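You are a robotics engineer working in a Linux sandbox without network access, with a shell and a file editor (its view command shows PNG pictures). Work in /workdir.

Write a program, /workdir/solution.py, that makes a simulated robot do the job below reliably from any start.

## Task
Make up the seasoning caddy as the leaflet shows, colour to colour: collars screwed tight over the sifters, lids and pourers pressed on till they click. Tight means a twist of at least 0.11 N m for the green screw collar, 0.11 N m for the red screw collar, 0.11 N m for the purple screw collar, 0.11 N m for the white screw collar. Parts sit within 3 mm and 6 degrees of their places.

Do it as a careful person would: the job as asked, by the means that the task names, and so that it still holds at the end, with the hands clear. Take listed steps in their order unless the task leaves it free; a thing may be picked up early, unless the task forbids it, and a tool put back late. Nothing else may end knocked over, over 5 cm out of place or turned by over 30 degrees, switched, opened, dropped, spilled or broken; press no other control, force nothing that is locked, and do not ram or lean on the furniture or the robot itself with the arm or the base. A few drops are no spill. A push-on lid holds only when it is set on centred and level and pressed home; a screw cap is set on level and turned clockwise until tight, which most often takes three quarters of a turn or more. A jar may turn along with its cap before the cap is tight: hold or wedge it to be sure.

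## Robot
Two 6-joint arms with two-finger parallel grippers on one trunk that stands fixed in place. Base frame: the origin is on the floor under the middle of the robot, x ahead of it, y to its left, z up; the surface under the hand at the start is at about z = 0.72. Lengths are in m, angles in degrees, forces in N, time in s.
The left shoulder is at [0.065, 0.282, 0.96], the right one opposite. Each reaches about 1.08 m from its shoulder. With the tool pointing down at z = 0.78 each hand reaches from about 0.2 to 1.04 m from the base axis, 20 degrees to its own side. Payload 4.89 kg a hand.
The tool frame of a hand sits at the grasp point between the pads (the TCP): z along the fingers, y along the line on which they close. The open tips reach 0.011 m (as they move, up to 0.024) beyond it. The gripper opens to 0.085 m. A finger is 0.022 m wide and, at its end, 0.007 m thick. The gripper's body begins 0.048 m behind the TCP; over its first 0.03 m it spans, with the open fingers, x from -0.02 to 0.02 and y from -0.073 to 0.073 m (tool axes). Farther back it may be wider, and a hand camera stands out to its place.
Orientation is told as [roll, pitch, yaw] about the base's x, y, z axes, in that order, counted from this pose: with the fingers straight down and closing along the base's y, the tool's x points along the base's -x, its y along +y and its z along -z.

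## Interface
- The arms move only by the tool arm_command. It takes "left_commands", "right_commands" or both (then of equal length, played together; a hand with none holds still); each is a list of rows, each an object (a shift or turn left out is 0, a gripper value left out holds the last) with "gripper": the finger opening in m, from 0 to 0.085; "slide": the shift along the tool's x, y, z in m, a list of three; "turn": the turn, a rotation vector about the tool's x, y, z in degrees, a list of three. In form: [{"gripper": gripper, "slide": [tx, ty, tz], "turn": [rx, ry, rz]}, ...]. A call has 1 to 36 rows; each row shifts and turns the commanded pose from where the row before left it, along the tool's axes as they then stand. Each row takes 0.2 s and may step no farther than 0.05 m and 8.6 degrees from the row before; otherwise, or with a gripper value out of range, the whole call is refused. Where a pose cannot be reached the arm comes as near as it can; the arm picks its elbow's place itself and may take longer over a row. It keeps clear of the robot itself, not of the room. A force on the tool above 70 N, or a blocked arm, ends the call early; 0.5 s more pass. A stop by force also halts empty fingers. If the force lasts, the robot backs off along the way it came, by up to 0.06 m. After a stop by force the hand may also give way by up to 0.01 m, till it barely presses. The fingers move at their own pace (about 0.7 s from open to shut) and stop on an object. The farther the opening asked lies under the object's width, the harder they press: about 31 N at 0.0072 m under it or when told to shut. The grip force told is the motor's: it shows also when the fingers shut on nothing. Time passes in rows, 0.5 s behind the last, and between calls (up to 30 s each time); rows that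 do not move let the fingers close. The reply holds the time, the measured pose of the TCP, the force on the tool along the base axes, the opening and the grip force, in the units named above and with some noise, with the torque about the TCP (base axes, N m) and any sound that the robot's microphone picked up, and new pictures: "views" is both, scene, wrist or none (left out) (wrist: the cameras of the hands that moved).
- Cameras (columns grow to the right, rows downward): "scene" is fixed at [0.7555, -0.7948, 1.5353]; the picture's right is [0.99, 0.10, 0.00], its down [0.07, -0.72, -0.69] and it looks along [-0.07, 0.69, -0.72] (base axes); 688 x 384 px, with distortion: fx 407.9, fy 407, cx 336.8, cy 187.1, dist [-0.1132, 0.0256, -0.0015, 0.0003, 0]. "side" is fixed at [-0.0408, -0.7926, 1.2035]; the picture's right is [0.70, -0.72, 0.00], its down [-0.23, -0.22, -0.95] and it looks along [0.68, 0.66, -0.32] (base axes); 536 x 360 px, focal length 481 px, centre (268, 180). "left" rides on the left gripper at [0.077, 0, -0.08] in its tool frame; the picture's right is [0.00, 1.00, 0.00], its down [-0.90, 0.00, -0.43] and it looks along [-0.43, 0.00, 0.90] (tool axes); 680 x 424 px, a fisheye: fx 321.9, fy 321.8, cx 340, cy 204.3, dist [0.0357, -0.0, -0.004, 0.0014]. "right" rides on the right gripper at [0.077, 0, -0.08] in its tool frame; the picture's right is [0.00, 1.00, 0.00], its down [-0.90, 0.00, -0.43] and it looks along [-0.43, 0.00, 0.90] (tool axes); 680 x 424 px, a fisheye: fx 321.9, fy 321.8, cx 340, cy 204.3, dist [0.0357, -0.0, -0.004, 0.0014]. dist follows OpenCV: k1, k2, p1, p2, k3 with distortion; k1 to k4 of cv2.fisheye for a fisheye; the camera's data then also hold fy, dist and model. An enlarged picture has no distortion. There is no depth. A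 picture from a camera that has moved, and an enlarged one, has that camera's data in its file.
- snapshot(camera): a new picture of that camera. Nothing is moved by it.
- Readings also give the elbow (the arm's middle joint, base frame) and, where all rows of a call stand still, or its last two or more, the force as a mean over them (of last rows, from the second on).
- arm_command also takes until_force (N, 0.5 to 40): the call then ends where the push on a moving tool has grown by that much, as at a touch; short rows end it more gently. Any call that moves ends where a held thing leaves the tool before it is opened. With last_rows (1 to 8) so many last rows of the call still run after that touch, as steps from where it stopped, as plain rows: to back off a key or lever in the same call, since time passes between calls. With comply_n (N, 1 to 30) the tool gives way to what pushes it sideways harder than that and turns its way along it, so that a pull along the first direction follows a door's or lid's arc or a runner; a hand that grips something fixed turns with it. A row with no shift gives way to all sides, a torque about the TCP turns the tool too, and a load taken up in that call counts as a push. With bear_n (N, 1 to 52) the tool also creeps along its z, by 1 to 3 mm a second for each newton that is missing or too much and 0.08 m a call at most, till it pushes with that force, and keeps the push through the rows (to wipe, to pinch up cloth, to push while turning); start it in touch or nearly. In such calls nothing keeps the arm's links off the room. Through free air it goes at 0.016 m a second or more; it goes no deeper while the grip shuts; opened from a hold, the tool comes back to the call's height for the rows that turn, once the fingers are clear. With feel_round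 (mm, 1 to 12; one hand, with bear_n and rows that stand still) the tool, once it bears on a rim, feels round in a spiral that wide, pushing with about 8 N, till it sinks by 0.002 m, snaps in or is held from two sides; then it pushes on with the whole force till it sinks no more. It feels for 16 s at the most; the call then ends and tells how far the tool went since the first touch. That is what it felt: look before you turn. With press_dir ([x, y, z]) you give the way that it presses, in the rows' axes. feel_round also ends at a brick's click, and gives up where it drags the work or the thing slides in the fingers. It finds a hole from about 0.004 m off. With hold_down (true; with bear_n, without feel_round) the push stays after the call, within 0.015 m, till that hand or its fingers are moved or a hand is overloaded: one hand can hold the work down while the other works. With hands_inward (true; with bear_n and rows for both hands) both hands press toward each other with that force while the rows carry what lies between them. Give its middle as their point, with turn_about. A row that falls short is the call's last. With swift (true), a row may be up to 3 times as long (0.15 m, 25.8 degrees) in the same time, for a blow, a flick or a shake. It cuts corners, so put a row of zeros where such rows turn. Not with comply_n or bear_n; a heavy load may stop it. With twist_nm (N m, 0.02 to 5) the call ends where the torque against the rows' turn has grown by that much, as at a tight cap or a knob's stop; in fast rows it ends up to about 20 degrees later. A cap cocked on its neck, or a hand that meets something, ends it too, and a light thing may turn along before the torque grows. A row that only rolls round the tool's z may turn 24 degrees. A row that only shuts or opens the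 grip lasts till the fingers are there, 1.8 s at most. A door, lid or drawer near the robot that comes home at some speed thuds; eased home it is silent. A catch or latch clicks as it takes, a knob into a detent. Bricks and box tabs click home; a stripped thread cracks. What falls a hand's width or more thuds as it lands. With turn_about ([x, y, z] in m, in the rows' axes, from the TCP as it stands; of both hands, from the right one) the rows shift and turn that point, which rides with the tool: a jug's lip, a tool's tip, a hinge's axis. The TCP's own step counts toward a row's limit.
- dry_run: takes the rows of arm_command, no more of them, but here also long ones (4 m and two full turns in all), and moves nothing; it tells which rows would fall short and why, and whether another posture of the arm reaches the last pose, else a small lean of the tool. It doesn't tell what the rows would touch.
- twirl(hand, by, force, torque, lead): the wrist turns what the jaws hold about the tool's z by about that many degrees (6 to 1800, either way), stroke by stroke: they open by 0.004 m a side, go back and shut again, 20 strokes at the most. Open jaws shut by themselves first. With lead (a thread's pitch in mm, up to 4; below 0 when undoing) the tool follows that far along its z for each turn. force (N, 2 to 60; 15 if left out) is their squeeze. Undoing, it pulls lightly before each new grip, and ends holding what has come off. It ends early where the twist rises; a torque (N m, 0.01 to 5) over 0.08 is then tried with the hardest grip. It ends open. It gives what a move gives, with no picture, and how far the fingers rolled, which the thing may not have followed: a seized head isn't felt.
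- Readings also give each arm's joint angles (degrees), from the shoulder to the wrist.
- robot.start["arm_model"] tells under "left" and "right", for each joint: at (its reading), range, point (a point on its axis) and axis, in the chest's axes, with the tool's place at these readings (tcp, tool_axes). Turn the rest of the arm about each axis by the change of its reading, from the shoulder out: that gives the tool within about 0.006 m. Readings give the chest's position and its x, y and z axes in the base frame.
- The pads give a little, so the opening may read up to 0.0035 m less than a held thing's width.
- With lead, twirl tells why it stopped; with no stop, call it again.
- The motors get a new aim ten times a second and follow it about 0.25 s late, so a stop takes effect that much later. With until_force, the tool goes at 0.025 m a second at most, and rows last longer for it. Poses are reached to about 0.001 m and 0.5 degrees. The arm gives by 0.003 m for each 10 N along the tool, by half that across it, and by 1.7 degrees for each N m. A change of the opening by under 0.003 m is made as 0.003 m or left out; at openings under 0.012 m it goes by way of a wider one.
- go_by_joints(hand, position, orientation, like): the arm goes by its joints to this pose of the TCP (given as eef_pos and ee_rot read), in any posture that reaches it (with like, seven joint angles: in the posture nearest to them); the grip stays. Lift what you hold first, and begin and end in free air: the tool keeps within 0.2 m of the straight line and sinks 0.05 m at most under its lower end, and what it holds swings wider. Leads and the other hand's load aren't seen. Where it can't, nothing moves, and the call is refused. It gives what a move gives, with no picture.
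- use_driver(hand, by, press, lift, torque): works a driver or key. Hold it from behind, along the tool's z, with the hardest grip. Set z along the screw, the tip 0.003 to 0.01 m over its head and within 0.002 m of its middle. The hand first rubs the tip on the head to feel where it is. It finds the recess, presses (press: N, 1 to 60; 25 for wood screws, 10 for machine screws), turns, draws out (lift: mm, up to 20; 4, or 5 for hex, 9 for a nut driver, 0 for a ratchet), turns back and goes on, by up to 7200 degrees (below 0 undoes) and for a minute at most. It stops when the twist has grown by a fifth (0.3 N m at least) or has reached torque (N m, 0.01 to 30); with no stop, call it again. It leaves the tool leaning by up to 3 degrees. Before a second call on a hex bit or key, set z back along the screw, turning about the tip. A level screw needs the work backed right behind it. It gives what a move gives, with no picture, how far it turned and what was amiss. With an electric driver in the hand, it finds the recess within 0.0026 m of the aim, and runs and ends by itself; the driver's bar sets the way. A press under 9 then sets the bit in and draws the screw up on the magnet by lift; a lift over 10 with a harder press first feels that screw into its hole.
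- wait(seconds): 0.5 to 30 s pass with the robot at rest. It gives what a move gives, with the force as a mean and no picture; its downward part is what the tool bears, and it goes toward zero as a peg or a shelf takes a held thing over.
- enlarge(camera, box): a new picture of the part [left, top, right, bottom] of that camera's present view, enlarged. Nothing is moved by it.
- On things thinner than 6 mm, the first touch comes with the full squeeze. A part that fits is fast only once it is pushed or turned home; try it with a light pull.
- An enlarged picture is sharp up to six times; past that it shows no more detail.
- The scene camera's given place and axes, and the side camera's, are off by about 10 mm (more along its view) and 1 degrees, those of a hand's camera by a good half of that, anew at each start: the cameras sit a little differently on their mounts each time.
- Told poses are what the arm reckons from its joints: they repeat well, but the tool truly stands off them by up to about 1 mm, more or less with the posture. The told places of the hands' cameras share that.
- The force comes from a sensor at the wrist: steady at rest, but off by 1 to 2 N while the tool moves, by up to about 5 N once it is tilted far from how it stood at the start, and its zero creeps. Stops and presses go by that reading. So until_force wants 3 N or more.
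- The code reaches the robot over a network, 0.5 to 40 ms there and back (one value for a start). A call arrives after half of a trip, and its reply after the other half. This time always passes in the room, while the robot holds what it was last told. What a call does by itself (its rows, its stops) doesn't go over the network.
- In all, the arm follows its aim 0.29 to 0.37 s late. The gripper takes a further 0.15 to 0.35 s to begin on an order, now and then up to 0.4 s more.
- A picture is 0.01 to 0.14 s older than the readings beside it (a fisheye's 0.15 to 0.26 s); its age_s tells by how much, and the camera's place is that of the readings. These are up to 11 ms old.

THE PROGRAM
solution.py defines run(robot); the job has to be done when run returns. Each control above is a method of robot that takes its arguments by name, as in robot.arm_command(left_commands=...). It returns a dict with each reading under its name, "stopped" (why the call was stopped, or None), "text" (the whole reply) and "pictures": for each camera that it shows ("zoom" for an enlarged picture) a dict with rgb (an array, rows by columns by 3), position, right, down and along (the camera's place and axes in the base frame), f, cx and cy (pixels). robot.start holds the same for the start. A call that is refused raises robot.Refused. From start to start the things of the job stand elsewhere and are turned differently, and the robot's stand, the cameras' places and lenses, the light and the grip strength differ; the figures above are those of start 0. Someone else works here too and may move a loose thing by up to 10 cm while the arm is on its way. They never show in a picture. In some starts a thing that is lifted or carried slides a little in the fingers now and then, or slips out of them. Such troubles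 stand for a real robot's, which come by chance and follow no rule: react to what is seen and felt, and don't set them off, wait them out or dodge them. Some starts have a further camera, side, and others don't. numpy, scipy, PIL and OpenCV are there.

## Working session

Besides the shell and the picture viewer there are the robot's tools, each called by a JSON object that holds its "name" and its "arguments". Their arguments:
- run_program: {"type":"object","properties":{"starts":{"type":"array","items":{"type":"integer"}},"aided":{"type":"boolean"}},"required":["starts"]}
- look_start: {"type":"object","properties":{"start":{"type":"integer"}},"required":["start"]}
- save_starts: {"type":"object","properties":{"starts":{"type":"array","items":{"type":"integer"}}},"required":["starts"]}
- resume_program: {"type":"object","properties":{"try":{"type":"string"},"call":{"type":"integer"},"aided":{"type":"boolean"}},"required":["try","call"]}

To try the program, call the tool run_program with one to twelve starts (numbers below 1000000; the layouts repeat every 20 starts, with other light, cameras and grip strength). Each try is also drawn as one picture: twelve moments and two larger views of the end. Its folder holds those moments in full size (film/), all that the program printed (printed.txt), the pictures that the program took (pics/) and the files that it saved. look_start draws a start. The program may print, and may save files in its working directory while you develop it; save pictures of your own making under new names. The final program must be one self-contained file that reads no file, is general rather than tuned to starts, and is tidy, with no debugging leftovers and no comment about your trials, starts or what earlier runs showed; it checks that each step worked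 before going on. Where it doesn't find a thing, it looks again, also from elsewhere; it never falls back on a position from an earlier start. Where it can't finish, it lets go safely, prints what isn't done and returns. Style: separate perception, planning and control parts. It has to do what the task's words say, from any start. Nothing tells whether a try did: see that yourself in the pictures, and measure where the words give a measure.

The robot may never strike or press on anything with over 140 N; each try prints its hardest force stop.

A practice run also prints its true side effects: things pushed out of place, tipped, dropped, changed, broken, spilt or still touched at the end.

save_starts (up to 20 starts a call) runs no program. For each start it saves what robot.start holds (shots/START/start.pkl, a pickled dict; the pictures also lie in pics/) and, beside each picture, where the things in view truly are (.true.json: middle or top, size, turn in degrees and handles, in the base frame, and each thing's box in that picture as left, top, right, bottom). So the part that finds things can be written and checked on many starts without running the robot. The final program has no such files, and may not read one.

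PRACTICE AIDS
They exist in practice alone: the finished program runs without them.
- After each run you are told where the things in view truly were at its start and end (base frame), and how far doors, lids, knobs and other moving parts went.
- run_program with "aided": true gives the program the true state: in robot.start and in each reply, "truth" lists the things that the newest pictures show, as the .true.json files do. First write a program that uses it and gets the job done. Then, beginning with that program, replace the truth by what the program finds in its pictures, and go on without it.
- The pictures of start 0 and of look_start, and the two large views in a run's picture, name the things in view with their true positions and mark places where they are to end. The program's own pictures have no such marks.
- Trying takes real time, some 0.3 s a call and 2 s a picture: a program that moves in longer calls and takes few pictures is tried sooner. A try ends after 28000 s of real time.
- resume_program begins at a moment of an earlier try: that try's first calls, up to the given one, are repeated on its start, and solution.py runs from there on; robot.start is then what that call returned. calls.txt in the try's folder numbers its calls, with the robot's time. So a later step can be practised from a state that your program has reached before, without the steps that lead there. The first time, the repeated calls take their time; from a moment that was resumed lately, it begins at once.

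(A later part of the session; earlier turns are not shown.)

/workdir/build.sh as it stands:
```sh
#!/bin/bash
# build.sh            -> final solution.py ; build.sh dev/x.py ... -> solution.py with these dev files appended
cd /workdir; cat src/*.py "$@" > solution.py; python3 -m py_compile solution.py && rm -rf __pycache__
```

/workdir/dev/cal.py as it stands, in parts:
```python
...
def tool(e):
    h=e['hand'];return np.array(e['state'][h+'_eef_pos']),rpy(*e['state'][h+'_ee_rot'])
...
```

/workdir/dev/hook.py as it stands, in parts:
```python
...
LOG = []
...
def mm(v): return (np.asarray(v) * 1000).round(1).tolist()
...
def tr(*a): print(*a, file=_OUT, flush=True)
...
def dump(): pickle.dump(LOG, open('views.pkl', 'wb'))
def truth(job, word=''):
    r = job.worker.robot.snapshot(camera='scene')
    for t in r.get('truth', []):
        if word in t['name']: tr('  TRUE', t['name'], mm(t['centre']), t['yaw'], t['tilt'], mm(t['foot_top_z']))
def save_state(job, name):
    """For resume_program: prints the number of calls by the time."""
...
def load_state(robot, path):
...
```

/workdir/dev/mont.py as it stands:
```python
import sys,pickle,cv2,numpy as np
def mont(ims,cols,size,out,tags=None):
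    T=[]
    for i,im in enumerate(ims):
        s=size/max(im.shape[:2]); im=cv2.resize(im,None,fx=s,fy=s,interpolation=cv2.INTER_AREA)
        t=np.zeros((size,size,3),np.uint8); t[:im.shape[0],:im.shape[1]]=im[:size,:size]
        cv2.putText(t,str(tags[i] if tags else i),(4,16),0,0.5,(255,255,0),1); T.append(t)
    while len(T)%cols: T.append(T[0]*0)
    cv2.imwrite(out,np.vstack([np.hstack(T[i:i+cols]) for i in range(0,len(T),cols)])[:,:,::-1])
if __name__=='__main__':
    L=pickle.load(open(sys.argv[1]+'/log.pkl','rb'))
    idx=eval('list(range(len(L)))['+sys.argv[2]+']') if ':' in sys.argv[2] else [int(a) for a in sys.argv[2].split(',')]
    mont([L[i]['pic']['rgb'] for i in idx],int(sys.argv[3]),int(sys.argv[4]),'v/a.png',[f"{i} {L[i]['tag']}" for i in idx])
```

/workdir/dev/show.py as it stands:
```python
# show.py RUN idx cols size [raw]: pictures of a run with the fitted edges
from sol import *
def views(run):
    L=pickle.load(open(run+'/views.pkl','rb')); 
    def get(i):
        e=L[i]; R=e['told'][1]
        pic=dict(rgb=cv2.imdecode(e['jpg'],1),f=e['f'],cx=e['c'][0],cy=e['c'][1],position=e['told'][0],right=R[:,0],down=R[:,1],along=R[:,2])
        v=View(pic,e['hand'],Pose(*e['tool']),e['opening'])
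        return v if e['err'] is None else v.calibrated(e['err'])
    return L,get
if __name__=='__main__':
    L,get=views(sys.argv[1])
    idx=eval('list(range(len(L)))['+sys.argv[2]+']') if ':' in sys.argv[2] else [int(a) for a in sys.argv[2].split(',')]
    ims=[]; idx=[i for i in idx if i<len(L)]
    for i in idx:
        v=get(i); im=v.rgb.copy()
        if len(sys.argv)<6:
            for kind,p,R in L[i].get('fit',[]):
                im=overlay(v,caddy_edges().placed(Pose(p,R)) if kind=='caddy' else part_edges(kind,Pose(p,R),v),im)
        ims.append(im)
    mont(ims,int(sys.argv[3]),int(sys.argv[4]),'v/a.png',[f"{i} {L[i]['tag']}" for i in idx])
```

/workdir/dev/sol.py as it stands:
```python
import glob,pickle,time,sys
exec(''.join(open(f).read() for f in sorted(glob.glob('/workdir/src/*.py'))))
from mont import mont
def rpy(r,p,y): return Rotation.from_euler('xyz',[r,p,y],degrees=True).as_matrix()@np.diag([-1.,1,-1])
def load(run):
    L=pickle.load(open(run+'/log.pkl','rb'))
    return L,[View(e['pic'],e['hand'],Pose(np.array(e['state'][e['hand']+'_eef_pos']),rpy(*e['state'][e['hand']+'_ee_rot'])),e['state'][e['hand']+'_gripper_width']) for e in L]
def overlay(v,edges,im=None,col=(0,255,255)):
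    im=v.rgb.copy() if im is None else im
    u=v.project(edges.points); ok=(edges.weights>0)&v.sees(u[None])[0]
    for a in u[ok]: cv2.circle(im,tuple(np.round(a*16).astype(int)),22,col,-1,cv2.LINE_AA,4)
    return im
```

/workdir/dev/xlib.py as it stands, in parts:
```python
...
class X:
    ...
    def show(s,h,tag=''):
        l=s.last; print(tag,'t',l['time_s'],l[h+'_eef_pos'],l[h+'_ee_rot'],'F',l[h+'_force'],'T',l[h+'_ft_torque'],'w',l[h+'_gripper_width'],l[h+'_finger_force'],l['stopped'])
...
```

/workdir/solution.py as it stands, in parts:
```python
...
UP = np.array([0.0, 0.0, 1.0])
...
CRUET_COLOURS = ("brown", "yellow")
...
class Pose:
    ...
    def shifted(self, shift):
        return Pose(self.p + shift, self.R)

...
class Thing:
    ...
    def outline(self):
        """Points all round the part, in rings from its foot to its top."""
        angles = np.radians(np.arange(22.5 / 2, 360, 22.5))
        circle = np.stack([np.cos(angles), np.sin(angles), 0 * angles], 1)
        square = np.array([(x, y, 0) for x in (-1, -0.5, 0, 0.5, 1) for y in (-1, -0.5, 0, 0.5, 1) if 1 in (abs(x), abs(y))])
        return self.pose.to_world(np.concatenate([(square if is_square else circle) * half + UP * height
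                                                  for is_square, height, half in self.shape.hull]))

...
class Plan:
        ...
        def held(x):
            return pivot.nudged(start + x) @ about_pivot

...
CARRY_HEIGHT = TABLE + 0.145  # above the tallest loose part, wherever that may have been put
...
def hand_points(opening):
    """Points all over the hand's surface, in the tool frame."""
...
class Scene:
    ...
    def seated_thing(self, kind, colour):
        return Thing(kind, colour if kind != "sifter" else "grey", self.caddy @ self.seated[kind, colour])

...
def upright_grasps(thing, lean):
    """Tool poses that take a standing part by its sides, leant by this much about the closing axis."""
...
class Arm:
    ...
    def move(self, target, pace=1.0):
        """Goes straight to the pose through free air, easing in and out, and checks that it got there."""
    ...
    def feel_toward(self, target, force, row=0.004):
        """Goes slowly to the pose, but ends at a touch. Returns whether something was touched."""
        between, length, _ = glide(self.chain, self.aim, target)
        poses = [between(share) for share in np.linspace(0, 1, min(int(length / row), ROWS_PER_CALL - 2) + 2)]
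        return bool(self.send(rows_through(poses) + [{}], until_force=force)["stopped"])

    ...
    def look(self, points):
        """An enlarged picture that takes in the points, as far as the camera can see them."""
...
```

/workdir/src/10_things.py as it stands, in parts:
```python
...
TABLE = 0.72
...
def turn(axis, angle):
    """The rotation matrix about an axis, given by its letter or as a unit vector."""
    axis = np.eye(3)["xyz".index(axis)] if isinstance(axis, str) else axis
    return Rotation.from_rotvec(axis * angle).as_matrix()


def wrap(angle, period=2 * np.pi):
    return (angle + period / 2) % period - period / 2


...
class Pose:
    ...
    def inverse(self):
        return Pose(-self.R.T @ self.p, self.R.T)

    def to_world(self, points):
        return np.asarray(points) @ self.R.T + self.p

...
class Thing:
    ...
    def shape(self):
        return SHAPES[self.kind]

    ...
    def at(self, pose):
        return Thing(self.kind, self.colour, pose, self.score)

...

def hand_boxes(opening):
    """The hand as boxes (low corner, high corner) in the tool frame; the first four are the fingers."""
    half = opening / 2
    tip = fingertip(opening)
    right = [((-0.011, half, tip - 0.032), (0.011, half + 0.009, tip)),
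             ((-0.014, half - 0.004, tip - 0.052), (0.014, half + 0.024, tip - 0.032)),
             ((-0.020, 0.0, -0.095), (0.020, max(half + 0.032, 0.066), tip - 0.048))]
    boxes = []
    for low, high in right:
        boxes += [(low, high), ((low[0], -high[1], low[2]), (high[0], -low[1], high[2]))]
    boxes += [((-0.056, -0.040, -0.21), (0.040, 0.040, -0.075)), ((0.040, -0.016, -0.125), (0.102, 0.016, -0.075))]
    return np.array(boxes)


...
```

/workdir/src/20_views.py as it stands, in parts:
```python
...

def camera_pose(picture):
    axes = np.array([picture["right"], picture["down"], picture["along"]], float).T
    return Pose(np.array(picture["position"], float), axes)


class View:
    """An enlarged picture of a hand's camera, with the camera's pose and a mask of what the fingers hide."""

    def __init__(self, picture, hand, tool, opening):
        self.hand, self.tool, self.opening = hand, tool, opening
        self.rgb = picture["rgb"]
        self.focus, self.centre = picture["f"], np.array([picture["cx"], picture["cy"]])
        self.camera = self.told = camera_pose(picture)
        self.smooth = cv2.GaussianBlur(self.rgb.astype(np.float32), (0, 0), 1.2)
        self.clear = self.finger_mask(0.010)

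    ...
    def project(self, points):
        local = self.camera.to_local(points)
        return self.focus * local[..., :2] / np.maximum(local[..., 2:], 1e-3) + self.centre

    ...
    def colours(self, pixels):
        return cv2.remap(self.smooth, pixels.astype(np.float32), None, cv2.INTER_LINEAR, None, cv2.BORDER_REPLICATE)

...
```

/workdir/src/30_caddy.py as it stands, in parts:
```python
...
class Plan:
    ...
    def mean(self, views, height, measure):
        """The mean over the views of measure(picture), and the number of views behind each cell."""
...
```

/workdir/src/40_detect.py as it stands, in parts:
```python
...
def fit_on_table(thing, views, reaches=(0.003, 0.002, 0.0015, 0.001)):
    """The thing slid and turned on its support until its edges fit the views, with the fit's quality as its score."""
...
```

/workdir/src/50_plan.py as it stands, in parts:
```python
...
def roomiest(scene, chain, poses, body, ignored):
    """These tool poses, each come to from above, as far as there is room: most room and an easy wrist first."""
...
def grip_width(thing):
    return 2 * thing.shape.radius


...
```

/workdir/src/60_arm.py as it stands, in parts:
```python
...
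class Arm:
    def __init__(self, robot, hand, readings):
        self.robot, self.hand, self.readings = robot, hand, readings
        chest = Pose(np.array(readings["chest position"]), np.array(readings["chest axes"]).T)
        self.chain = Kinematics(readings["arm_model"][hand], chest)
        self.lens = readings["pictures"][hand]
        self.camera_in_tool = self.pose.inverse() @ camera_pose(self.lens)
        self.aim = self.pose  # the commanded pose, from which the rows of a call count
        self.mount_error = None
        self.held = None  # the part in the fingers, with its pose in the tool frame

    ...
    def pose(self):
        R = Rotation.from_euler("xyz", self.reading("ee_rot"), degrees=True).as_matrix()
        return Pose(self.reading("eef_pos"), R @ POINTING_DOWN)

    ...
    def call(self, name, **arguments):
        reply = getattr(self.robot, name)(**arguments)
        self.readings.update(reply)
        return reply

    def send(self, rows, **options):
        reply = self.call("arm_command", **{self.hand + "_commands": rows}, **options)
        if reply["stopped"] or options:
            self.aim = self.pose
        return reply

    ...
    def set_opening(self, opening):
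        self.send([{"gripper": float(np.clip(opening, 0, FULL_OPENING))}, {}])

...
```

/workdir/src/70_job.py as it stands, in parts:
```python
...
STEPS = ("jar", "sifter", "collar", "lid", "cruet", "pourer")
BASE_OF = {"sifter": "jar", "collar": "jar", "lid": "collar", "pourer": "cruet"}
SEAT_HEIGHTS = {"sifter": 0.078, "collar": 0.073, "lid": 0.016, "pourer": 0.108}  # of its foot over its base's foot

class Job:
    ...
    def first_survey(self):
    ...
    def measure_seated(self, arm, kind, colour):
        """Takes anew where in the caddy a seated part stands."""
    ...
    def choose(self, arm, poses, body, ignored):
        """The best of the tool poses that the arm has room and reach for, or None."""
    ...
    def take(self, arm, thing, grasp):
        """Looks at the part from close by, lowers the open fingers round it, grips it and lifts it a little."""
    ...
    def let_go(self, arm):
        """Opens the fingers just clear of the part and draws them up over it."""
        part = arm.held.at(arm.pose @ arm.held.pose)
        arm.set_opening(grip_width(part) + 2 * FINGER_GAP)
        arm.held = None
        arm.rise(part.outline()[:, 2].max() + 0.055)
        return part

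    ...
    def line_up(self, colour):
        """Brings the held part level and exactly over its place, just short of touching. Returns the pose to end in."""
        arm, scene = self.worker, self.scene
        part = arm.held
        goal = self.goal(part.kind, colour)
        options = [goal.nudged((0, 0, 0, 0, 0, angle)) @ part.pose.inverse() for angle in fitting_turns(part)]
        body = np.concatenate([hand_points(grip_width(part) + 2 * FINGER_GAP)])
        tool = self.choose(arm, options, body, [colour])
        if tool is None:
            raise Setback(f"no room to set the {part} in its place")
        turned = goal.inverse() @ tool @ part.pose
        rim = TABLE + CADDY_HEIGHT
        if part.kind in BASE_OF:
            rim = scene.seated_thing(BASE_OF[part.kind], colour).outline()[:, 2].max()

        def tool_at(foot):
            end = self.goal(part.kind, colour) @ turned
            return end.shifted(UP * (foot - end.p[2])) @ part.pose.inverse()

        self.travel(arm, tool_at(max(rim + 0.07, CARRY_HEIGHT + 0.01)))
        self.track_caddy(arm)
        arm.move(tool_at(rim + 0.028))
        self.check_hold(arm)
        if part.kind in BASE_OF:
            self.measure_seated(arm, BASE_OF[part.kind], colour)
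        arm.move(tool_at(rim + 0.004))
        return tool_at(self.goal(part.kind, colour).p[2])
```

```bash
cd /workdir; cat runs/011_start0/trace.txt | cut -c1-420;  python3 dev/show.py runs/011_start0 0,1,2,4,5,6 3 400;  tail -1 runs/011_start0/calls.txt
```

```text
 pic 0 table purple collar [599.9, 82.8, 720.0] d [2.7, 0.7] 0.0 q 0.84
 pic 1 table purple collar [599.8, 82.1, 720.0] d [-0.1, -0.7] 0.0 q 0.85
 pic 2 hand purple collar [0.1, 1.7, 24.9] d [-0.3, 1.7, -0.1] [0.1, -0.6, 0.0] q 0.83 w 0.0468
 pic 3 caddy [616.8, -100.5] d [0.1, -0.3] 0.0 q 0.92
 pic 4 hand purple collar [-0.1, -0.7, 25.2] d [-0.2, -2.4, 0.2] [0.1, 0.1, -0.0] q 0.88 w 0.0468
 pic 5 top purple jar [658.7, -18.9, 730.0] d [0.7, 0.3, 0.0] q 0.56
aim [658.6, -18.3, 828.2] at [658.7, -17.7, 844.9]
foot [658.0, -18.5, 811.9]
  TRUE purple screw collar [655.0, -19.0, 823.0] 145.0 1 [812.0, 835.0]
STATE s3 370.8
-10 [658.3, -18.9, 837.0] [-0.8, -1.5, 3.8] 0.02 0.0468 [(-91.0, 1, [655.0, -19.0, 773.0]), (105.0, 1, [656.0, -18.0, 823.0])] []
-50 [658.5, -18.5, 837.0] [-0.7, -2.4, 3.8] 0.01 0.0468 [(-92.0, 1, [656.0, -17.0, 774.0]), (65.0, 1, [657.0, -16.0, 823.0])] []
-90 [658.0, -18.7, 836.7] [-1.3, -1.5, 5.6] 0.03 0.0468 [(-92.0, 2, [656.0, -17.0, 774.0]), (25.0, 2, [658.0, -16.0, 823.0])] []
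-10 [658.6, -18.4, 833.7] [-0.8, -0.9, 3.3] 0.03 0.0468 [(-94.0, 0, [656.0, -18.0, 773.0]), (-16.0, 0, [656.0, -18.0, 822.0])] []
-50 [658.4, -18.2, 833.6] [-1.0, -1.0, 4.1] 0.01 0.0468 [(-94.0, 1, [657.0, -18.0, 773.0]), (-56.0, 1, [657.0, -17.0, 822.0])] []
-90 [658.1, -18.0, 833.6] [-3.3, -1.4, 6.5] 0.03 0.0468 [(-94.0, 2, [657.0, -17.0, 774.0]), (-96.0, 2, [658.0, -16.0, 822.0])] []
-10 [658.4, -18.2, 830.0] [-1.3, -1.6, 6.0] 0.04 0.0468 [(-95.0, 0, [656.0, -18.0, 773.0]), (-136.0, 0, [656.0, -18.0, 821.0])] []
-50 [658.0, -18.1, 830.0] [-0.7, 0.5, 3.4] 0.05 0.0468 [(-95.0, 1, [656.0, -18.0, 773.0]), (-176.0, 1, [657.0, -17.0, 821.0])] []
-90 [658.0, -18.3, 830.0] [-2.8, -1.0, 4.2] 0.03 0.0468 [(-95.0, 1, [657.0, -17.0, 774.0]), (144.0, 1, [658.0, -17.0, 821.0])] []
-10 [658.1, -18.1, 827.6] [-1.6, -0.7, 4.5] 0.04 0.0463 [(-96.0, 0, [656.0, -18.0, 773.0]), (103.0, 0, [656.0, -18.0, 820.0])] []
-50 [657.8, -18.2, 827.5] [-2.1, -1.6, 5.9] 0.04 0.0463 [(-95.0, 1, [656.0, -18.0, 773.0]), (63.0, 1, [656.0, -17.0, 820.0])] []
-90 [657.8, -18.1, 827.5] [-3.8, -0.7, 6.6] 0.04 0.0463 [(-95.0, 1, [657.0, -17.0, 774.0]), (23.0, 2, [657.0, -16.0, 820.0])] []
-10 [658.5, -18.2, 825.0] [-1.9, -1.0, 6.0] 0.03 0.0463 [(-94.0, 0, [656.0, -18.0, 773.0]), (-17.0, 0, [656.0, -18.0, 819.0])] []
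-50 [658.1, -18.4, 824.8] [-2.2, -1.3, 5.6] 0.04 0.0463 [(-95.0, 1, [656.0, -18.0, 773.0]), (-57.0, 1, [657.0, -17.0, 819.0])] []
-90 [657.9, -18.2, 824.9] [-3.3, -1.8, 6.3] 0.05 0.0463 [(-94.0, 1, [657.0, -17.0, 774.0]), (-97.0, 1, [657.0, -16.0, 819.0])] []
-10 [658.0, -18.4, 821.7] [-1.6, -1.7, 5.8] 0.04 0.0463 [(-95.0, 0, [656.0, -18.0, 773.0]), (-137.0, 0, [656.0, -18.0, 818.0])] []
  TRUE purple screw collar [656.0, -18.0, 818.0] -137.0 0 [807.0, 829.0]
STATE s4 438.2
 pic 6 top purple collar [658.4, -18.9, 803.0] d [-0.3, -0.0, 0.0] q 0.24
333 438.3 s enlarge
```

View /workdir/v/a.png

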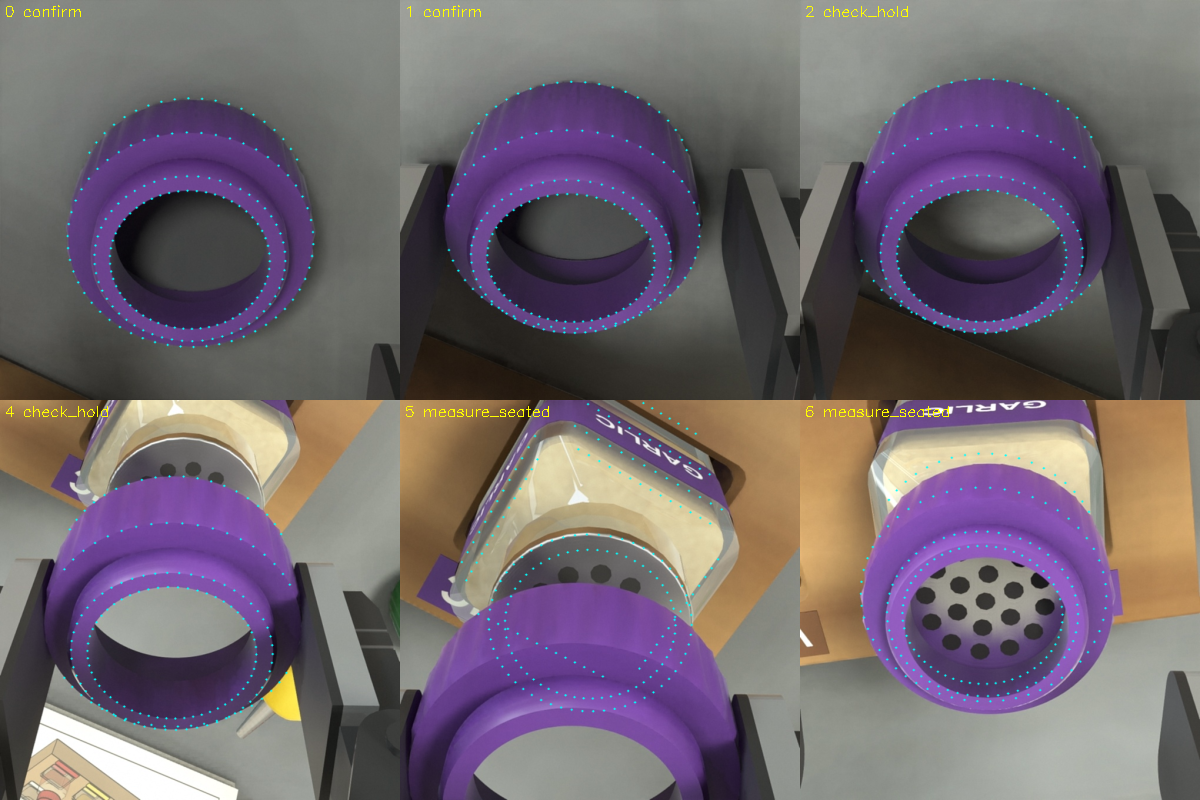

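```bash
cd /workdir; cat > dev/m7.py <<'E'
from show import *
L,get=views('runs/011_start0')
for i,e in enumerate(L):
    c=Pose(*e['tool']).inverse()@Pose(*e['told']); print(i,e['tag'],(c.p*1000).round(2),Rotation.from_matrix(c.R).as_euler('xyz',degrees=True).round(2),round(e['f']),e['c'].round(1))
ims=[]
for i in (1,2,4,5):
    v=get(i); g=np.arange(-0.04,0.04,0.0002); X,Y=np.meshgrid(g,g)
    im=v.colours(v.project(v.tool.to_world(np.dstack([Y*-1,X,0*X+0.009])))).astype(np.uint8)
    for k in (-0.0235,0,0.0235): im[:,int(round((k+0.04)/0.0002))]=(0,255,0)
    ims.append(im)
mont(ims,4,350,'v/a.png')
E
python3 dev/m7.py
```

```text
0 confirm [ 76.06   1.62 -80.77] [-2.550e+01  3.000e-02  9.006e+01] 1518 [334.8 316.5]
1 confirm [ 76.01   1.13 -80.97] [-2.549e+01  3.000e-02  9.004e+01] 1124 [337.9  88.3]
2 check_hold [ 75.97   1.24 -80.7 ] [-2.554e+01  4.000e-02  9.004e+01] 1132 [335.8  90.2]
3 track_caddy [ 75.48  -0.78 -80.53] [-2.546e+01 -5.000e-02  9.010e+01] 338 [442.3 322.1]
4 check_hold [ 75.75  -0.85 -80.62] [-2.551e+01 -3.000e-02  9.010e+01] 1131 [319.7  86. ]
5 measure_seated [ 75.75  -0.85 -80.72] [-2.549e+01 -2.000e-02  9.011e+01] 1462 [330.4 254.3]
6 measure_seated [ 75.27   0.21 -80.66] [-2.552e+01 -1.000e-02  9.002e+01] 1443 [337.6 205.1]
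```

View /workdir/v/a.png

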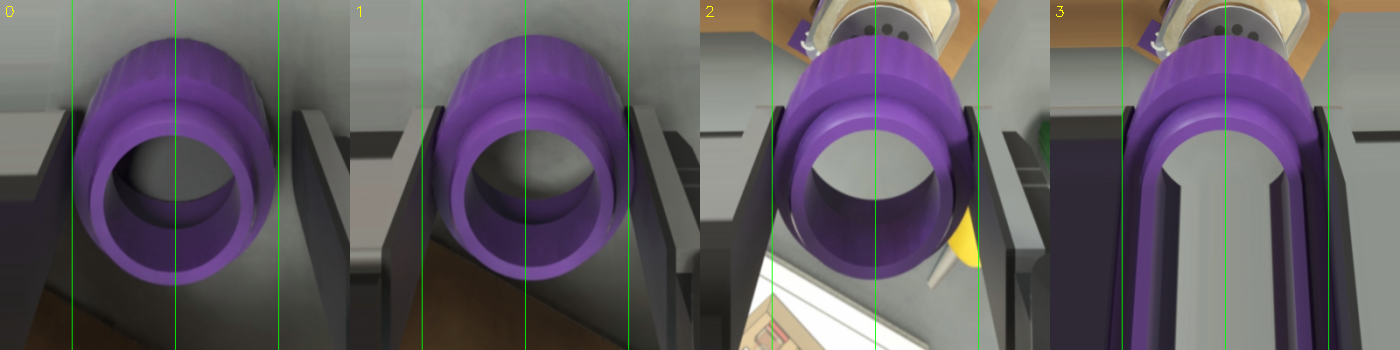

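```bash
cd /workdir; cat > dev/m8.py <<'E'
from sol import *
np.set_printoptions(suppress=True,linewidth=200)
for s in range(0,10):
    run=f'runs/005_start{s}'; L,V=load(run); E,p,R=pickle.load(open(run+'/cal.pkl','rb'))
    T=[t for t in L[0]['truth'] if 'caddy' in t['name']][0]
    out=[]
    for h in ('right','left'):
        d=np.array([v.told.p-v.tool.to_world([0.077,0,-0.08]) for v in V if v.hand==h])*1000
        out.append((d.mean(0).round(1).tolist(),d.std(0).round(1).tolist()))
    print(s,out,'caddy err',((p-T['centre'])[:2]*1000).round(1))
v=V[-1]; print((v.tool.R.T@v.told.R).round(4))
E
python3 dev/m8.py
```

```text
0 [([1.5, 0.0, 0.8], [0.2, 0.1, 0.1]), ([0.1, -0.4, 0.8], [0.2, 0.1, 0.2])] caddy err [ 1.8 -0.5]
1 [([1.5, -0.4, 0.6], [0.1, 0.1, 0.1]), ([0.0, -0.2, 0.9], [0.1, 0.1, 0.1])] caddy err [ 2.  -0.3]
2 [([-1.6, -0.6, 0.7], [0.1, 0.1, 0.1]), ([-0.0, 0.2, 0.7], [0.1, 0.1, 0.1])] caddy err [-1.  -0.4]
3 [([-0.8, 1.0, 0.5], [0.2, 0.1, 0.1]), ([0.3, 0.2, 0.6], [0.1, 0.1, 0.2])] caddy err [-0.3  0.5]
4 [([-0.9, -0.9, 0.5], [0.2, 0.2, 0.2]), ([-0.2, 0.2, 0.6], [0.1, 0.2, 0.1])] caddy err [-0.7 -1.6]
5 [([0.4, -1.3, 0.6], [0.2, 0.1, 0.1]), ([-0.2, -0.1, 0.5], [0.2, 0.2, 0.1])] caddy err [-0.3 -2.2]
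6 [([0.9, 0.7, 0.5], [0.2, 0.1, 0.1]), ([0.3, -0.2, 0.5], [0.1, 0.1, 0.2])] caddy err [0.8 1.1]
7 [([-0.9, -0.8, 0.5], [0.1, 0.1, 0.2]), ([-0.1, 0.1, 0.6], [0.1, 0.1, 0.1])] caddy err [-1.2 -0.4]
8 [([1.3, -0.1, 0.7], [0.1, 0.2, 0.1]), ([0.1, -0.3, 0.8], [0.1, 0.1, 0.1])] caddy err [ 1.3 -0.7]
9 [([0.7, -0.9, 0.5], [0.1, 0.2, 0.1]), ([-0.0, -0.1, 0.4], [0.2, 0.0, 0.1])] caddy err [ 0.8 -0.5]
[[-0.0008 -0.9025 -0.4308]
 [ 1.     -0.0002 -0.0013]
 [ 0.0009 -0.4308  0.9025]]
```

```bash
cd /workdir; python3 - <<'E'
p='/workdir/src/20_views.py'; s=open(p).read()
a=s.index('def camera_pose'); b=s.index('class View')
s=s[:a]+s[b:]
s=s.replace("def __init__(self, picture, hand, tool, opening):","def __init__(self, picture, hand, tool, opening):")
s=s.replace("self.camera = self.told = camera_pose(picture)","self.camera = self.told = tool @ CAMERA_IN_TOOL")
open(p,'w').write(s)
p='/workdir/src/10_things.py'; s=open(p).read()
s=s.replace('''def hand_boxes(''','''CAMERA_IN_TOOL = Pose(np.array([0.077, 0.0, -0.08]), turn("y", np.radians(-25.5)) @ turn("z", np.pi / 2))


def hand_boxes(''')
open(p,'w').write(s)
p='/workdir/src/60_arm.py'; s=open(p).read()
s=s.replace("        self.camera_in_tool = self.pose.inverse() @ camera_pose(self.lens)\n","").replace("self.camera_in_tool","CAMERA_IN_TOOL")
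open(p,'w').write(s)
E
python3 - <<'E'
import sys; sys.path.insert(0,'/workdir/dev')
from sol import *
print(CAMERA_IN_TOOL.R.round(4))
E
grep -n " 370\.[789]" runs/011_start0/calls.txt
cat > dev/e6.py <<'E'
def run(robot):
    job=load_state(robot,'/workdir/runs/011_start0/s3.pkl'); arm=job.worker
    def line(r):
        t=[t for t in robot.snapshot(camera='right')['truth'] if 'purple screw' in t['name'] or 'garlic' in t['name'] or 'caddy' in t['name']]
        tr(round(np.degrees(arm.pose.yaw),1),mm(arm.pose.p),r['right_force'],r['right_ft_torque'][2],r['right_gripper_width'],[(a['yaw'],a['tilt'],mm(a['centre'])[2]) for a in t],[l[:200] for l in r['text'].split('\n') if not l.startswith(('left_', 'right_', 'chest', 'time_s')) and 'joints allow' not in l])
    try:
        r=arm.call('twirl',hand=arm.hand,by=1260,force=20,torque=0.15,lead=3); line(r); arm.aim=arm.pose
        save_state(job,'s4')
        Arm.call=_call
        arm.set_opening(0.038); line(arm.readings)
        for i in range(14):
            r=arm.send([{'turn':[0,0,1]}]*3+[{}]*3); line(r)
            if r['stopped']: break
    except Exception: traceback.print_exc()
    dump()
E
./build.sh dev/hook.py dev/e6.py
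```

```text
[[ 0.     -0.9026 -0.4305]
 [ 1.      0.      0.    ]
 [ 0.     -0.4305  0.9026]]
281:281 370.8 s arm_command
282:282 370.8 s snapshot
```

{"name": "resume_program", "arguments": {"try": "011_start0", "call": 282, "aided": true}}

```text
start 0: the program ran to its end; ended at 466 s after 33 calls; force stops 0; side effects: caddy collar garlic is still touched; picture: runs/012_start0/film.png
truly, at the start (base frame, m): oak caddy middle [0.615, -0.1, 0.739], turned -90.0 degrees; oregano jar middle [0.474, -0.22, 0.763], turned 74.0 degrees; steel sifter middle [0.673, 0.199, 0.725], turned -31.0 degrees; chilli jar middle [0.753, -0.336, 0.763], turned -19.0 degrees; steel sifter middle [0.442, -0.01, 0.725], turned -55.0 degrees; garlic jar middle [0.773, -0.208, 0.763], turned -98.0 degrees; steel sifter middle [0.853, 0.234, 0.725], turned 13.0 degrees; parmesan jar middle [0.769, -0.082, 0.763], turned -13.0 degrees; steel sifter middle [0.7, 0.275, 0.725], turned -127.0 degrees; oil cruet middle [0.651, -0.412, 0.783], turned 179.0 degrees; vinegar cruet middle [0.879, -0.443, 0.783], turned -153.0 degrees; green screw collar middle [0.686, 0.127, 0.731], turned 156.0 degrees; green shaker lid middle [0.481, 0.203, 0.725], turned -156.0 degrees; red screw collar middle [0.512, 0.094, 0.731], turned 78.0 degrees; red shaker lid middle [0.863, 0.153, 0.725], turned 10.0 degrees; purple screw collar middle [0.597, 0.083, 0.731], turned 55.0 degrees
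truly, at the end (base frame, m): oak caddy middle [0.615, -0.1, 0.739], turned -90.0 degrees; oregano jar middle [0.573, -0.018, 0.773], turned 90.0 degrees; steel sifter middle [0.654, -0.182, 0.813], turned -62.0 degrees; chilli jar middle [0.574, -0.183, 0.773], turned 0.0 degrees; steel sifter middle [0.656, -0.019, 0.813], turned -77.0 degrees; garlic jar middle [0.656, -0.018, 0.773], turned -96.0 degrees; steel sifter middle [0.853, 0.234, 0.725], turned 13.0 degrees; parmesan jar middle [0.655, -0.182, 0.773], turned 0.0 degrees; steel sifter middle [0.7, 0.275, 0.725], turned -127.0 degrees; oil cruet middle [0.651, -0.412, 0.783], turned 179.0 degrees; vinegar cruet middle [0.879, -0.443, 0.783], turned -153.0 degrees; green screw collar middle [0.686, 0.127, 0.731], turned 156.0 degrees; green shaker lid middle [0.481, 0.203, 0.725], turned -156.0 degrees; red screw collar middle [0.512, 0.094, 0.731], turned 78.0 degrees; red shaker lid middle [0.863, 0.153, 0.725], turned 10.0 degrees; purple screw collar middle [0.656, -0.018, 0.817], turned 71.0 degrees
```

```bash
cd /workdir; cat runs/012_start0/trace.txt | cut -c1-520
```

```text
    436.7 twirl {'hand': 'right', 'by': 1260, 'force': 20, 'torque': 0.15, 'lead': 3} [656.7, -18.2, 834.2] F [0.2, -0.4, -0.5] T [0.05, 0.05, 0.01] w 0.07 ['fingers rolled: 779.0', 'strokes: 7', 'stopped: the twist at the wrist rose to the torque asked for']
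12.8 [656.7, -18.2, 834.2] [0.2, -0.4, -0.5] 0.01 0.07 [(-90.0, 0, 739.0), (-91.0, 0, 773.0), (85.0, 0, 817.0)] ['fingers rolled: 779.0', 'strokes: 7', 'stopped: the twist at the wrist rose to the torque asked for']
STATE s4 436.7
12.8 [656.7, -18.1, 834.2] [0.4, -0.3, -0.5] 0.01 0.0461 [(-90.0, 0, 739.0), (-91.0, 0, 773.0), (85.0, 0, 817.0)] []
9.8 [656.6, -18.1, 834.2] [0.5, 0.0, -0.6] 0.02 0.0461 [(-90.0, 0, 739.0), (-94.0, 0, 773.0), (82.0, 0, 817.0)] []
7.0 [656.5, -18.1, 834.2] [-0.1, 0.2, -0.8] 0.17 0.0456 [(-90.0, 0, 739.0), (-96.0, 0, 773.0), (80.0, 0, 817.0)] []
4.6 [656.5, -18.1, 834.2] [0.0, -1.1, -0.9] 0.39 0.0456 [(-90.0, 0, 739.0), (-96.0, 0, 773.0), (79.0, 0, 817.0)] []
1.8 [656.3, -18.1, 834.2] [0.1, -0.4, -0.4] 0.53 0.0452 [(-90.0, 0, 739.0), (-96.0, 0, 773.0), (77.0, 0, 817.0)] []
-0.8 [656.2, -18.1, 834.2] [0.4, -1.0, -0.7] 0.66 0.0456 [(-90.0, 0, 739.0), (-96.0, 0, 773.0), (75.0, 0, 817.0)] []
-3.8 [656.3, -18.1, 834.2] [0.8, -0.9, -0.2] 0.88 0.0456 [(-90.0, 0, 739.0), (-96.0, 0, 773.0), (73.0, 0, 817.0)] []
-7.0 [656.7, -18.2, 834.1] [1.1, -0.8, -1.0] 0.79 0.0461 [(-90.0, 0, 739.0), (-96.0, 0, 773.0), (72.0, 0, 817.0)] []
-10.1 [656.6, -18.2, 834.1] [0.8, -0.4, -0.5] 0.67 0.0463 [(-90.0, 0, 739.0), (-96.0, 0, 773.0), (72.0, 0, 817.0)] []
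-13.2 [656.5, -18.1, 834.0] [0.3, -0.6, -0.1] 0.6 0.0468 [(-90.0, 0, 739.0), (-96.0, 0, 773.0), (72.0, 0, 817.0)] []
-16.1 [656.4, -18.1, 833.9] [0.4, -0.2, 0.2] 0.54 0.0468 [(-90.0, 0, 739.0), (-96.0, 0, 773.0), (72.0, 0, 817.0)] []
-19.4 [656.4, -18.1, 833.9] [0.0, -0.6, -0.7] 0.47 0.0468 [(-90.0, 0, 739.0), (-96.0, 0, 773.0), (71.0, 0, 817.0)] []
-22.4 [656.3, -18.1, 833.9] [0.8, -0.1, -0.9] 0.44 0.0468 [(-90.0, 0, 739.0), (-96.0, 0, 773.0), (71.0, 0, 817.0)] []
-25.6 [656.3, -18.0, 833.9] [1.2, -0.1, -0.1] 0.34 0.0463 [(-90.0, 0, 739.0), (-96.0, 0, 773.0), (71.0, 0, 817.0)] []
-28.9 [656.6, -18.1, 833.9] [1.0, -0.8, -0.7] 0.19 0.0461 [(-90.0, 0, 739.0), (-96.0, 0, 773.0), (71.0, 0, 817.0)] []
```

```bash
cd /workdir
python3 - <<'E'
p='/workdir/src/70_job.py'; s=open(p).read()
s=s.replace('''BASE_OF = {"sifter": "jar", "collar": "jar", "lid": "collar", "pourer": "cruet"}
SEAT_HEIGHTS = {"sifter": 0.078, "collar": 0.073,''','''BASE_OF = {"sifter": "jar", "collar": "sifter", "lid": "collar", "pourer": "cruet"}
SEAT_HEIGHTS = {"sifter": 0.078, "collar": -0.002,''')
s=s.replace("arm.move(tool_at(rim + 0.028))","arm.move(tool_at(rim + 0.055))").replace("max(rim + 0.07, CARRY_HEIGHT + 0.01)","max(rim + 0.09, CARRY_HEIGHT + 0.01)")
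open(p,'w').write(s)
E
grep -n " 436\.[6789]" runs/012_start0/calls.txt
cat > dev/e6.py <<'E'
def run(robot):
    job=load_state(robot,'/workdir/runs/012_start0/s4.pkl'); arm=job.worker; sc=job.scene
    try:
        part=job.let_go(arm); sc.caddy=sc.caddy.shifted((-0.0015,0,0))
        sc.seated['collar','purple']=sc.seated['jar','purple'].shifted(UP*0.076)
        job.measure_seated(arm,'collar','purple')
        thing=[t for t in sc.loose if t.kind=='lid' and t.colour=='purple'][0]
        job.take(arm,thing,job.choose(arm,upright_grasps(thing,0),hand_points(0.051),[thing]))
        end=job.line_up('purple'); tr('aim',mm(end.p),'at',mm(arm.pose.p))
        arm.feel_toward(end.shifted(-UP*0.002),4,0.001); tr('foot',mm((arm.pose@arm.held.pose).p))
        for i in range(7):
            r=arm.send([{'slide':[0,0,0.0005]}]*4+[{}]*2); tr(mm((arm.pose@arm.held.pose).p),r['right_force'])
            if r['right_force'][2]>35: break
        job.let_go(arm); sc.seated['lid','purple']=sc.seated['collar','purple'].shifted(UP*0.016)
        arm.look(sc.seated_thing('lid','purple').outline())
        for colour in CRUET_COLOURS:
            thing=[t for t in sc.loose if t.kind=='cruet' and t.colour==colour][0]
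            job.take(arm,thing,job.choose(arm,upright_grasps(thing,0),hand_points(0.056),[thing]))
            end=job.line_up(colour)
            arm.feel_toward(end.shifted(-UP*0.004),6); tr('foot',mm((arm.pose@arm.held.pose).p))
            part=job.let_go(arm); sc.seated['cruet',colour]=sc.caddy.inverse()@part.pose
            job.measure_seated(arm,'cruet',colour)
        truth(job,'cruet'); save_state(job,'s5'); tr([(str(t),mm(t.middle),t.lying) for t in sc.loose if t.kind=='pourer'])
    except Exception: traceback.print_exc()
    dump()
E
./build.sh dev/hook.py dev/e6.py
```

```text
284:284 436.7 s twirl
285:285 436.7 s snapshot
```

{"name": "resume_program", "arguments": {"try": "012_start0", "call": 285, "aided": true}}

```text
start 0: the program ran to its end; ended at 448 s after 10 calls; force stops 0; side effects: none; picture: runs/013_start0/film.png
truly, at the start (base frame, m): oak caddy middle [0.615, -0.1, 0.739], turned -90.0 degrees; oregano jar middle [0.474, -0.22, 0.763], turned 74.0 degrees; steel sifter middle [0.673, 0.199, 0.725], turned -31.0 degrees; chilli jar middle [0.753, -0.336, 0.763], turned -19.0 degrees; steel sifter middle [0.442, -0.01, 0.725], turned -55.0 degrees; garlic jar middle [0.773, -0.208, 0.763], turned -98.0 degrees; steel sifter middle [0.853, 0.234, 0.725], turned 13.0 degrees; parmesan jar middle [0.769, -0.082, 0.763], turned -13.0 degrees; steel sifter middle [0.7, 0.275, 0.725], turned -127.0 degrees; oil cruet middle [0.651, -0.412, 0.783], turned 179.0 degrees; vinegar cruet middle [0.879, -0.443, 0.783], turned -153.0 degrees; green screw collar middle [0.686, 0.127, 0.731], turned 156.0 degrees; green shaker lid middle [0.481, 0.203, 0.725], turned -156.0 degrees; red screw collar middle [0.512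, 0.094, 0.731], turned 78.0 degrees; red shaker lid middle [0.863, 0.153, 0.725], turned 10.0 degrees; purple screw collar middle [0.597, 0.083, 0.731], turned 55.0 degrees
truly, at the end (base frame, m): oak caddy middle [0.615, -0.1, 0.739], turned -90.0 degrees; oregano jar middle [0.573, -0.018, 0.773], turned 90.0 degrees; steel sifter middle [0.654, -0.182, 0.813], turned -62.0 degrees; chilli jar middle [0.574, -0.183, 0.773], turned 0.0 degrees; steel sifter middle [0.656, -0.019, 0.813], turned -71.0 degrees; garlic jar middle [0.656, -0.018, 0.773], turned -91.0 degrees; steel sifter middle [0.853, 0.234, 0.725], turned 13.0 degrees; parmesan jar middle [0.655, -0.182, 0.773], turned 0.0 degrees; steel sifter middle [0.7, 0.275, 0.725], turned -127.0 degrees; oil cruet middle [0.651, -0.412, 0.783], turned 179.0 degrees; vinegar cruet middle [0.879, -0.443, 0.783], turned -153.0 degrees; green screw collar middle [0.686, 0.127, 0.731], turned 156.0 degrees; green shaker lid middle [0.481, 0.203, 0.725], turned -156.0 degrees; red screw collar middle [0.512, 0.094, 0.731], turned 78.0 degrees; red shaker lid middle [0.863, 0.153, 0.725], turned 10.0 degrees; purple screw collar middle [0.656, -0.018, 0.817], turned 85.0 degrees
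Traceback (most recent call last):
  File "solution.py", line 1390, in run
    job.take(arm,thing,job.choose(arm,upright_grasps(thing,0),hand_points(0.051),[thing]))
    ~~~~~~~~^^^^^^^^^^^^^^^^^^^^^^^^^^^^^^^^^^^^^^^^^^^^^^^^^^^^^^^^^^^^^^^^^^^^^^^^^^^^^^
  File "solution.py", line 1253, in take
    self.confirm(arm, thing)
    ~~~~~~~~~~~~^^^^^^^^^^^^
  File "solution.py", line 1210, in confirm
    raise Setback(f"the {thing} is not where it was")
<run_path>.Setback: the purple lid is not where it was
```

```bash
cd /workdir; cat runs/013_start0/trace.txt | cut -c1-300; python3 dev/show.py runs/013_start0 0,1,3,5,6,7,8,9,10,12,13,16 4 350; tail -1 runs/013_start0/calls.txt
```

```text
 pic 0 top purple collar [656.2, -17.9, 806.0] d [-1.0, 1.0, 0.0] q 0.68
 pic 1 table purple lid [594.8, 216.2, 720.0] d [0.1, 1.5] 0.0 q 0.36
295 448.0 s enlarge
```

View /workdir/v/a.png

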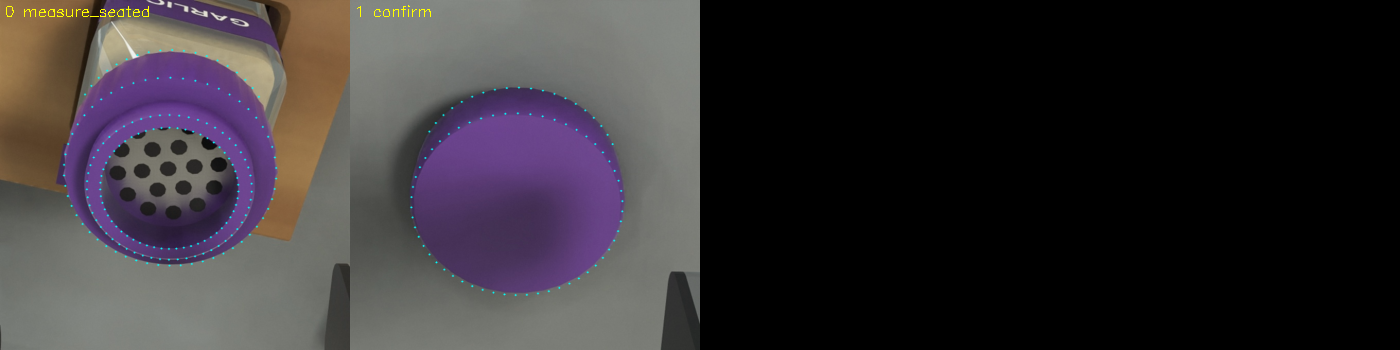

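```bash
cd /workdir; cat > dev/e7.py <<'E'
def run(robot):
    job=Job(robot)
    try:
        job.first_survey(); arm=job.worker; sc=job.scene; save_state(job,'s0')
        tr([(str(t),round(float(t.score),2),bool(t.lying)) for t in sc.loose if t.kind=='pourer'],len(sc.loose))
        done={}
        for thing in sc.loose:
            if done.get(thing.kind,0)>=2: continue
            arm.set_opening(grip_width(thing)+0.012)
            up=thing.at(Pose(thing.middle*[1,1,0]+UP*TABLE)) if thing.lying else thing
            gs=roomiest(sc,arm.chain,upright_grasps(up,0),hand_points(arm.opening),[thing])
            if len(gs)<2: continue
            other=max(gs,key=lambda g:abs(wrap(g.yaw-gs[0].yaw)))
            done[thing.kind]=done.get(thing.kind,0)+1
            for g in (gs[0],other):
                hs=(0.07,0.035,0.0) if not thing.shape.square else (0.09,0.045,0.0)
                for h in hs[:2] if thing.lying else hs:
                    (job.travel if h==hs[0] else Arm.move)(arm,g.shifted(UP*h))
                    v=arm.look(thing.outline()); LOG[-1].update(thing=(id(thing),thing.kind,thing.colour,thing.pose.p,thing.pose.R))
    except Exception: traceback.print_exc()
    dump()
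E
./build.sh dev/hook.py dev/e7.py
```

```text
(no output)
```

{"name": "run_program", "arguments": {"starts": [2], "aided": true}}

```text
start 2: the program ran to its end; ended at 396 s after 247 calls; force stops 0; side effects: caddy collar parmesan is still touched; picture: runs/014_start2/film.png
truly, at the start (base frame, m): oak caddy middle [0.615, -0.2, 0.739], turned -90.0 degrees; oregano jar middle [0.452, -0.121, 0.763], turned 14.0 degrees; steel sifter middle [0.76, -0.218, 0.725], turned 86.0 degrees; chilli jar middle [0.443, -0.213, 0.763], turned -85.0 degrees; steel sifter middle [0.761, -0.088, 0.725], turned 91.0 degrees; garlic jar middle [0.627, -0.436, 0.763], turned 13.0 degrees; steel sifter middle [0.362, 0.083, 0.725], turned -121.0 degrees; parmesan jar middle [0.456, -0.457, 0.763], turned -126.0 degrees; steel sifter middle [0.621, -0.023, 0.725], turned 99.0 degrees; oil cruet middle [0.722, -0.517, 0.783], turned 164.0 degrees; vinegar cruet middle [0.75, -0.399, 0.783], turned -72.0 degrees; green screw collar middle [0.85, 0.087, 0.731], turned -2.0 degrees; green shaker lid middle [0.763, 0.066, 0.725], turned 138.0 degrees; red screw collar middle [0.449, 0.034, 0.731], turned -100.0 degrees; red shaker lid middle [0.687, 0.14, 0.725], turned 125.0 degrees; purple screw collar middle [0.715, -0.019, 0.731], turned 56.0 degrees
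truly, at the end (base frame, m): oak caddy middle [0.615, -0.2, 0.739], turned -90.0 degrees; oregano jar middle [0.452, -0.121, 0.763], turned 14.0 degrees; steel sifter middle [0.76, -0.218, 0.725], turned 86.0 degrees; chilli jar middle [0.443, -0.213, 0.763], turned -85.0 degrees; steel sifter middle [0.761, -0.088, 0.725], turned 91.0 degrees; garlic jar middle [0.627, -0.436, 0.763], turned 13.0 degrees; steel sifter middle [0.362, 0.083, 0.725], turned -121.0 degrees; parmesan jar middle [0.456, -0.457, 0.763], turned -126.0 degrees; steel sifter middle [0.621, -0.023, 0.725], turned 99.0 degrees; oil cruet middle [0.722, -0.517, 0.783], turned 164.0 degrees; vinegar cruet middle [0.75, -0.399, 0.783], turned -72.0 degrees; green screw collar middle [0.85, 0.087, 0.731], turned -2.0 degrees; green shaker lid middle [0.763, 0.066, 0.725], turned 138.0 degrees; red screw collar middle [0.449, 0.034, 0.731], turned -100.0 degrees; red shaker lid middle [0.687, 0.14, 0.725], turned 125.0 degrees; purple screw collar middle [0.715, -0.019, 0.731], turned 56.0 degrees
```

```bash
cd /workdir; cat runs/014_start2/trace.txt | cut -c1-300; cat > dev/m9.py <<'E'
from show import *
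np.set_printoptions(suppress=True,linewidth=220)
L,get=views('runs/014_start2')
G={}
for i,e in enumerate(L):
    if 'thing' in e: G.setdefault(e['thing'][0],[]).append(i)
ims=[];tags=[]
for k,idx in G.items():
    _,kind,col,p,R=L[idx[0]]['thing']; V=[get(i) for i in idx]
    th=fit_on_table(Thing(kind,col,Pose(p,R)),V,(0.004,0.003,0.002,0.001,0.001))
    print(kind,col,idx,'lying' if th.lying else '',(th.pose.p*1000).round(1),round(th.score,2))
    if kind in('cruet','pourer','lid'):
        for j in (0,len(V)-1): ims.append(V[j].rgb); tags.append(idx[j])
    G[k]=(th.kind,th.colour,th.pose.p,th.pose.R,idx)
pickle.dump(G,open('runs/014_start2/G.pkl','wb'))
mont(ims,4,350,'v/a.png',tags)
E
python3 dev/m9.py
```

```text
calibrate [-9.9, -9.2, 11.8] [-0.43 -0.05 -1.75] [615.8, -199.0, 720.0] -88.19 q 0.72
calibrate [-1.3, 4.0, 2.0] [-0.04  0.15 -0.05] [615.6, -200.4, 720.0] -90.04 q 0.88
STATE s0 80.7
[('yellow pourer', 0.93, True), ('brown pourer', 0.78, False)] 19
sifter grey [21, 22, 23, 24, 25, 26]  [ 760.1 -218.1  720. ] 0.69
jar white [27, 28, 29, 30, 31, 32]  [ 456.8 -457.9  720. ] 0.7
jar red [33, 34, 35, 36, 37, 38]  [ 444.  -213.4  720. ] 0.88
sifter grey [39, 40, 41, 42, 43, 44]  [761.  -88.4 720. ] 0.78
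cruet yellow [45, 46, 47, 48, 49, 50]  [ 722.8 -517.1  720. ] 0.68
lid purple [51, 52, 53, 54, 55, 56]  [530.8 -18.7 720. ] 0.74
pourer yellow [57, 58, 59, 60] lying [ 783.1 -266.6  734. ] 0.53
collar red [61, 62, 63, 64, 65, 66]  [449.5  33.9 720. ] 0.86
lid green [67, 68, 69, 70, 71, 72]  [762.5  66.3 720. ] 0.6
cruet brown [73, 74, 75, 76, 77, 78]  [ 750.7 -398.9  720. ] 0.7
collar white [79, 80, 81, 82, 83, 84]  [558.2  75.9 720. ] 0.91
pourer brown [85, 86, 87, 88, 89, 90]  [ 761.4 -153.1  720. ] 0.43
```

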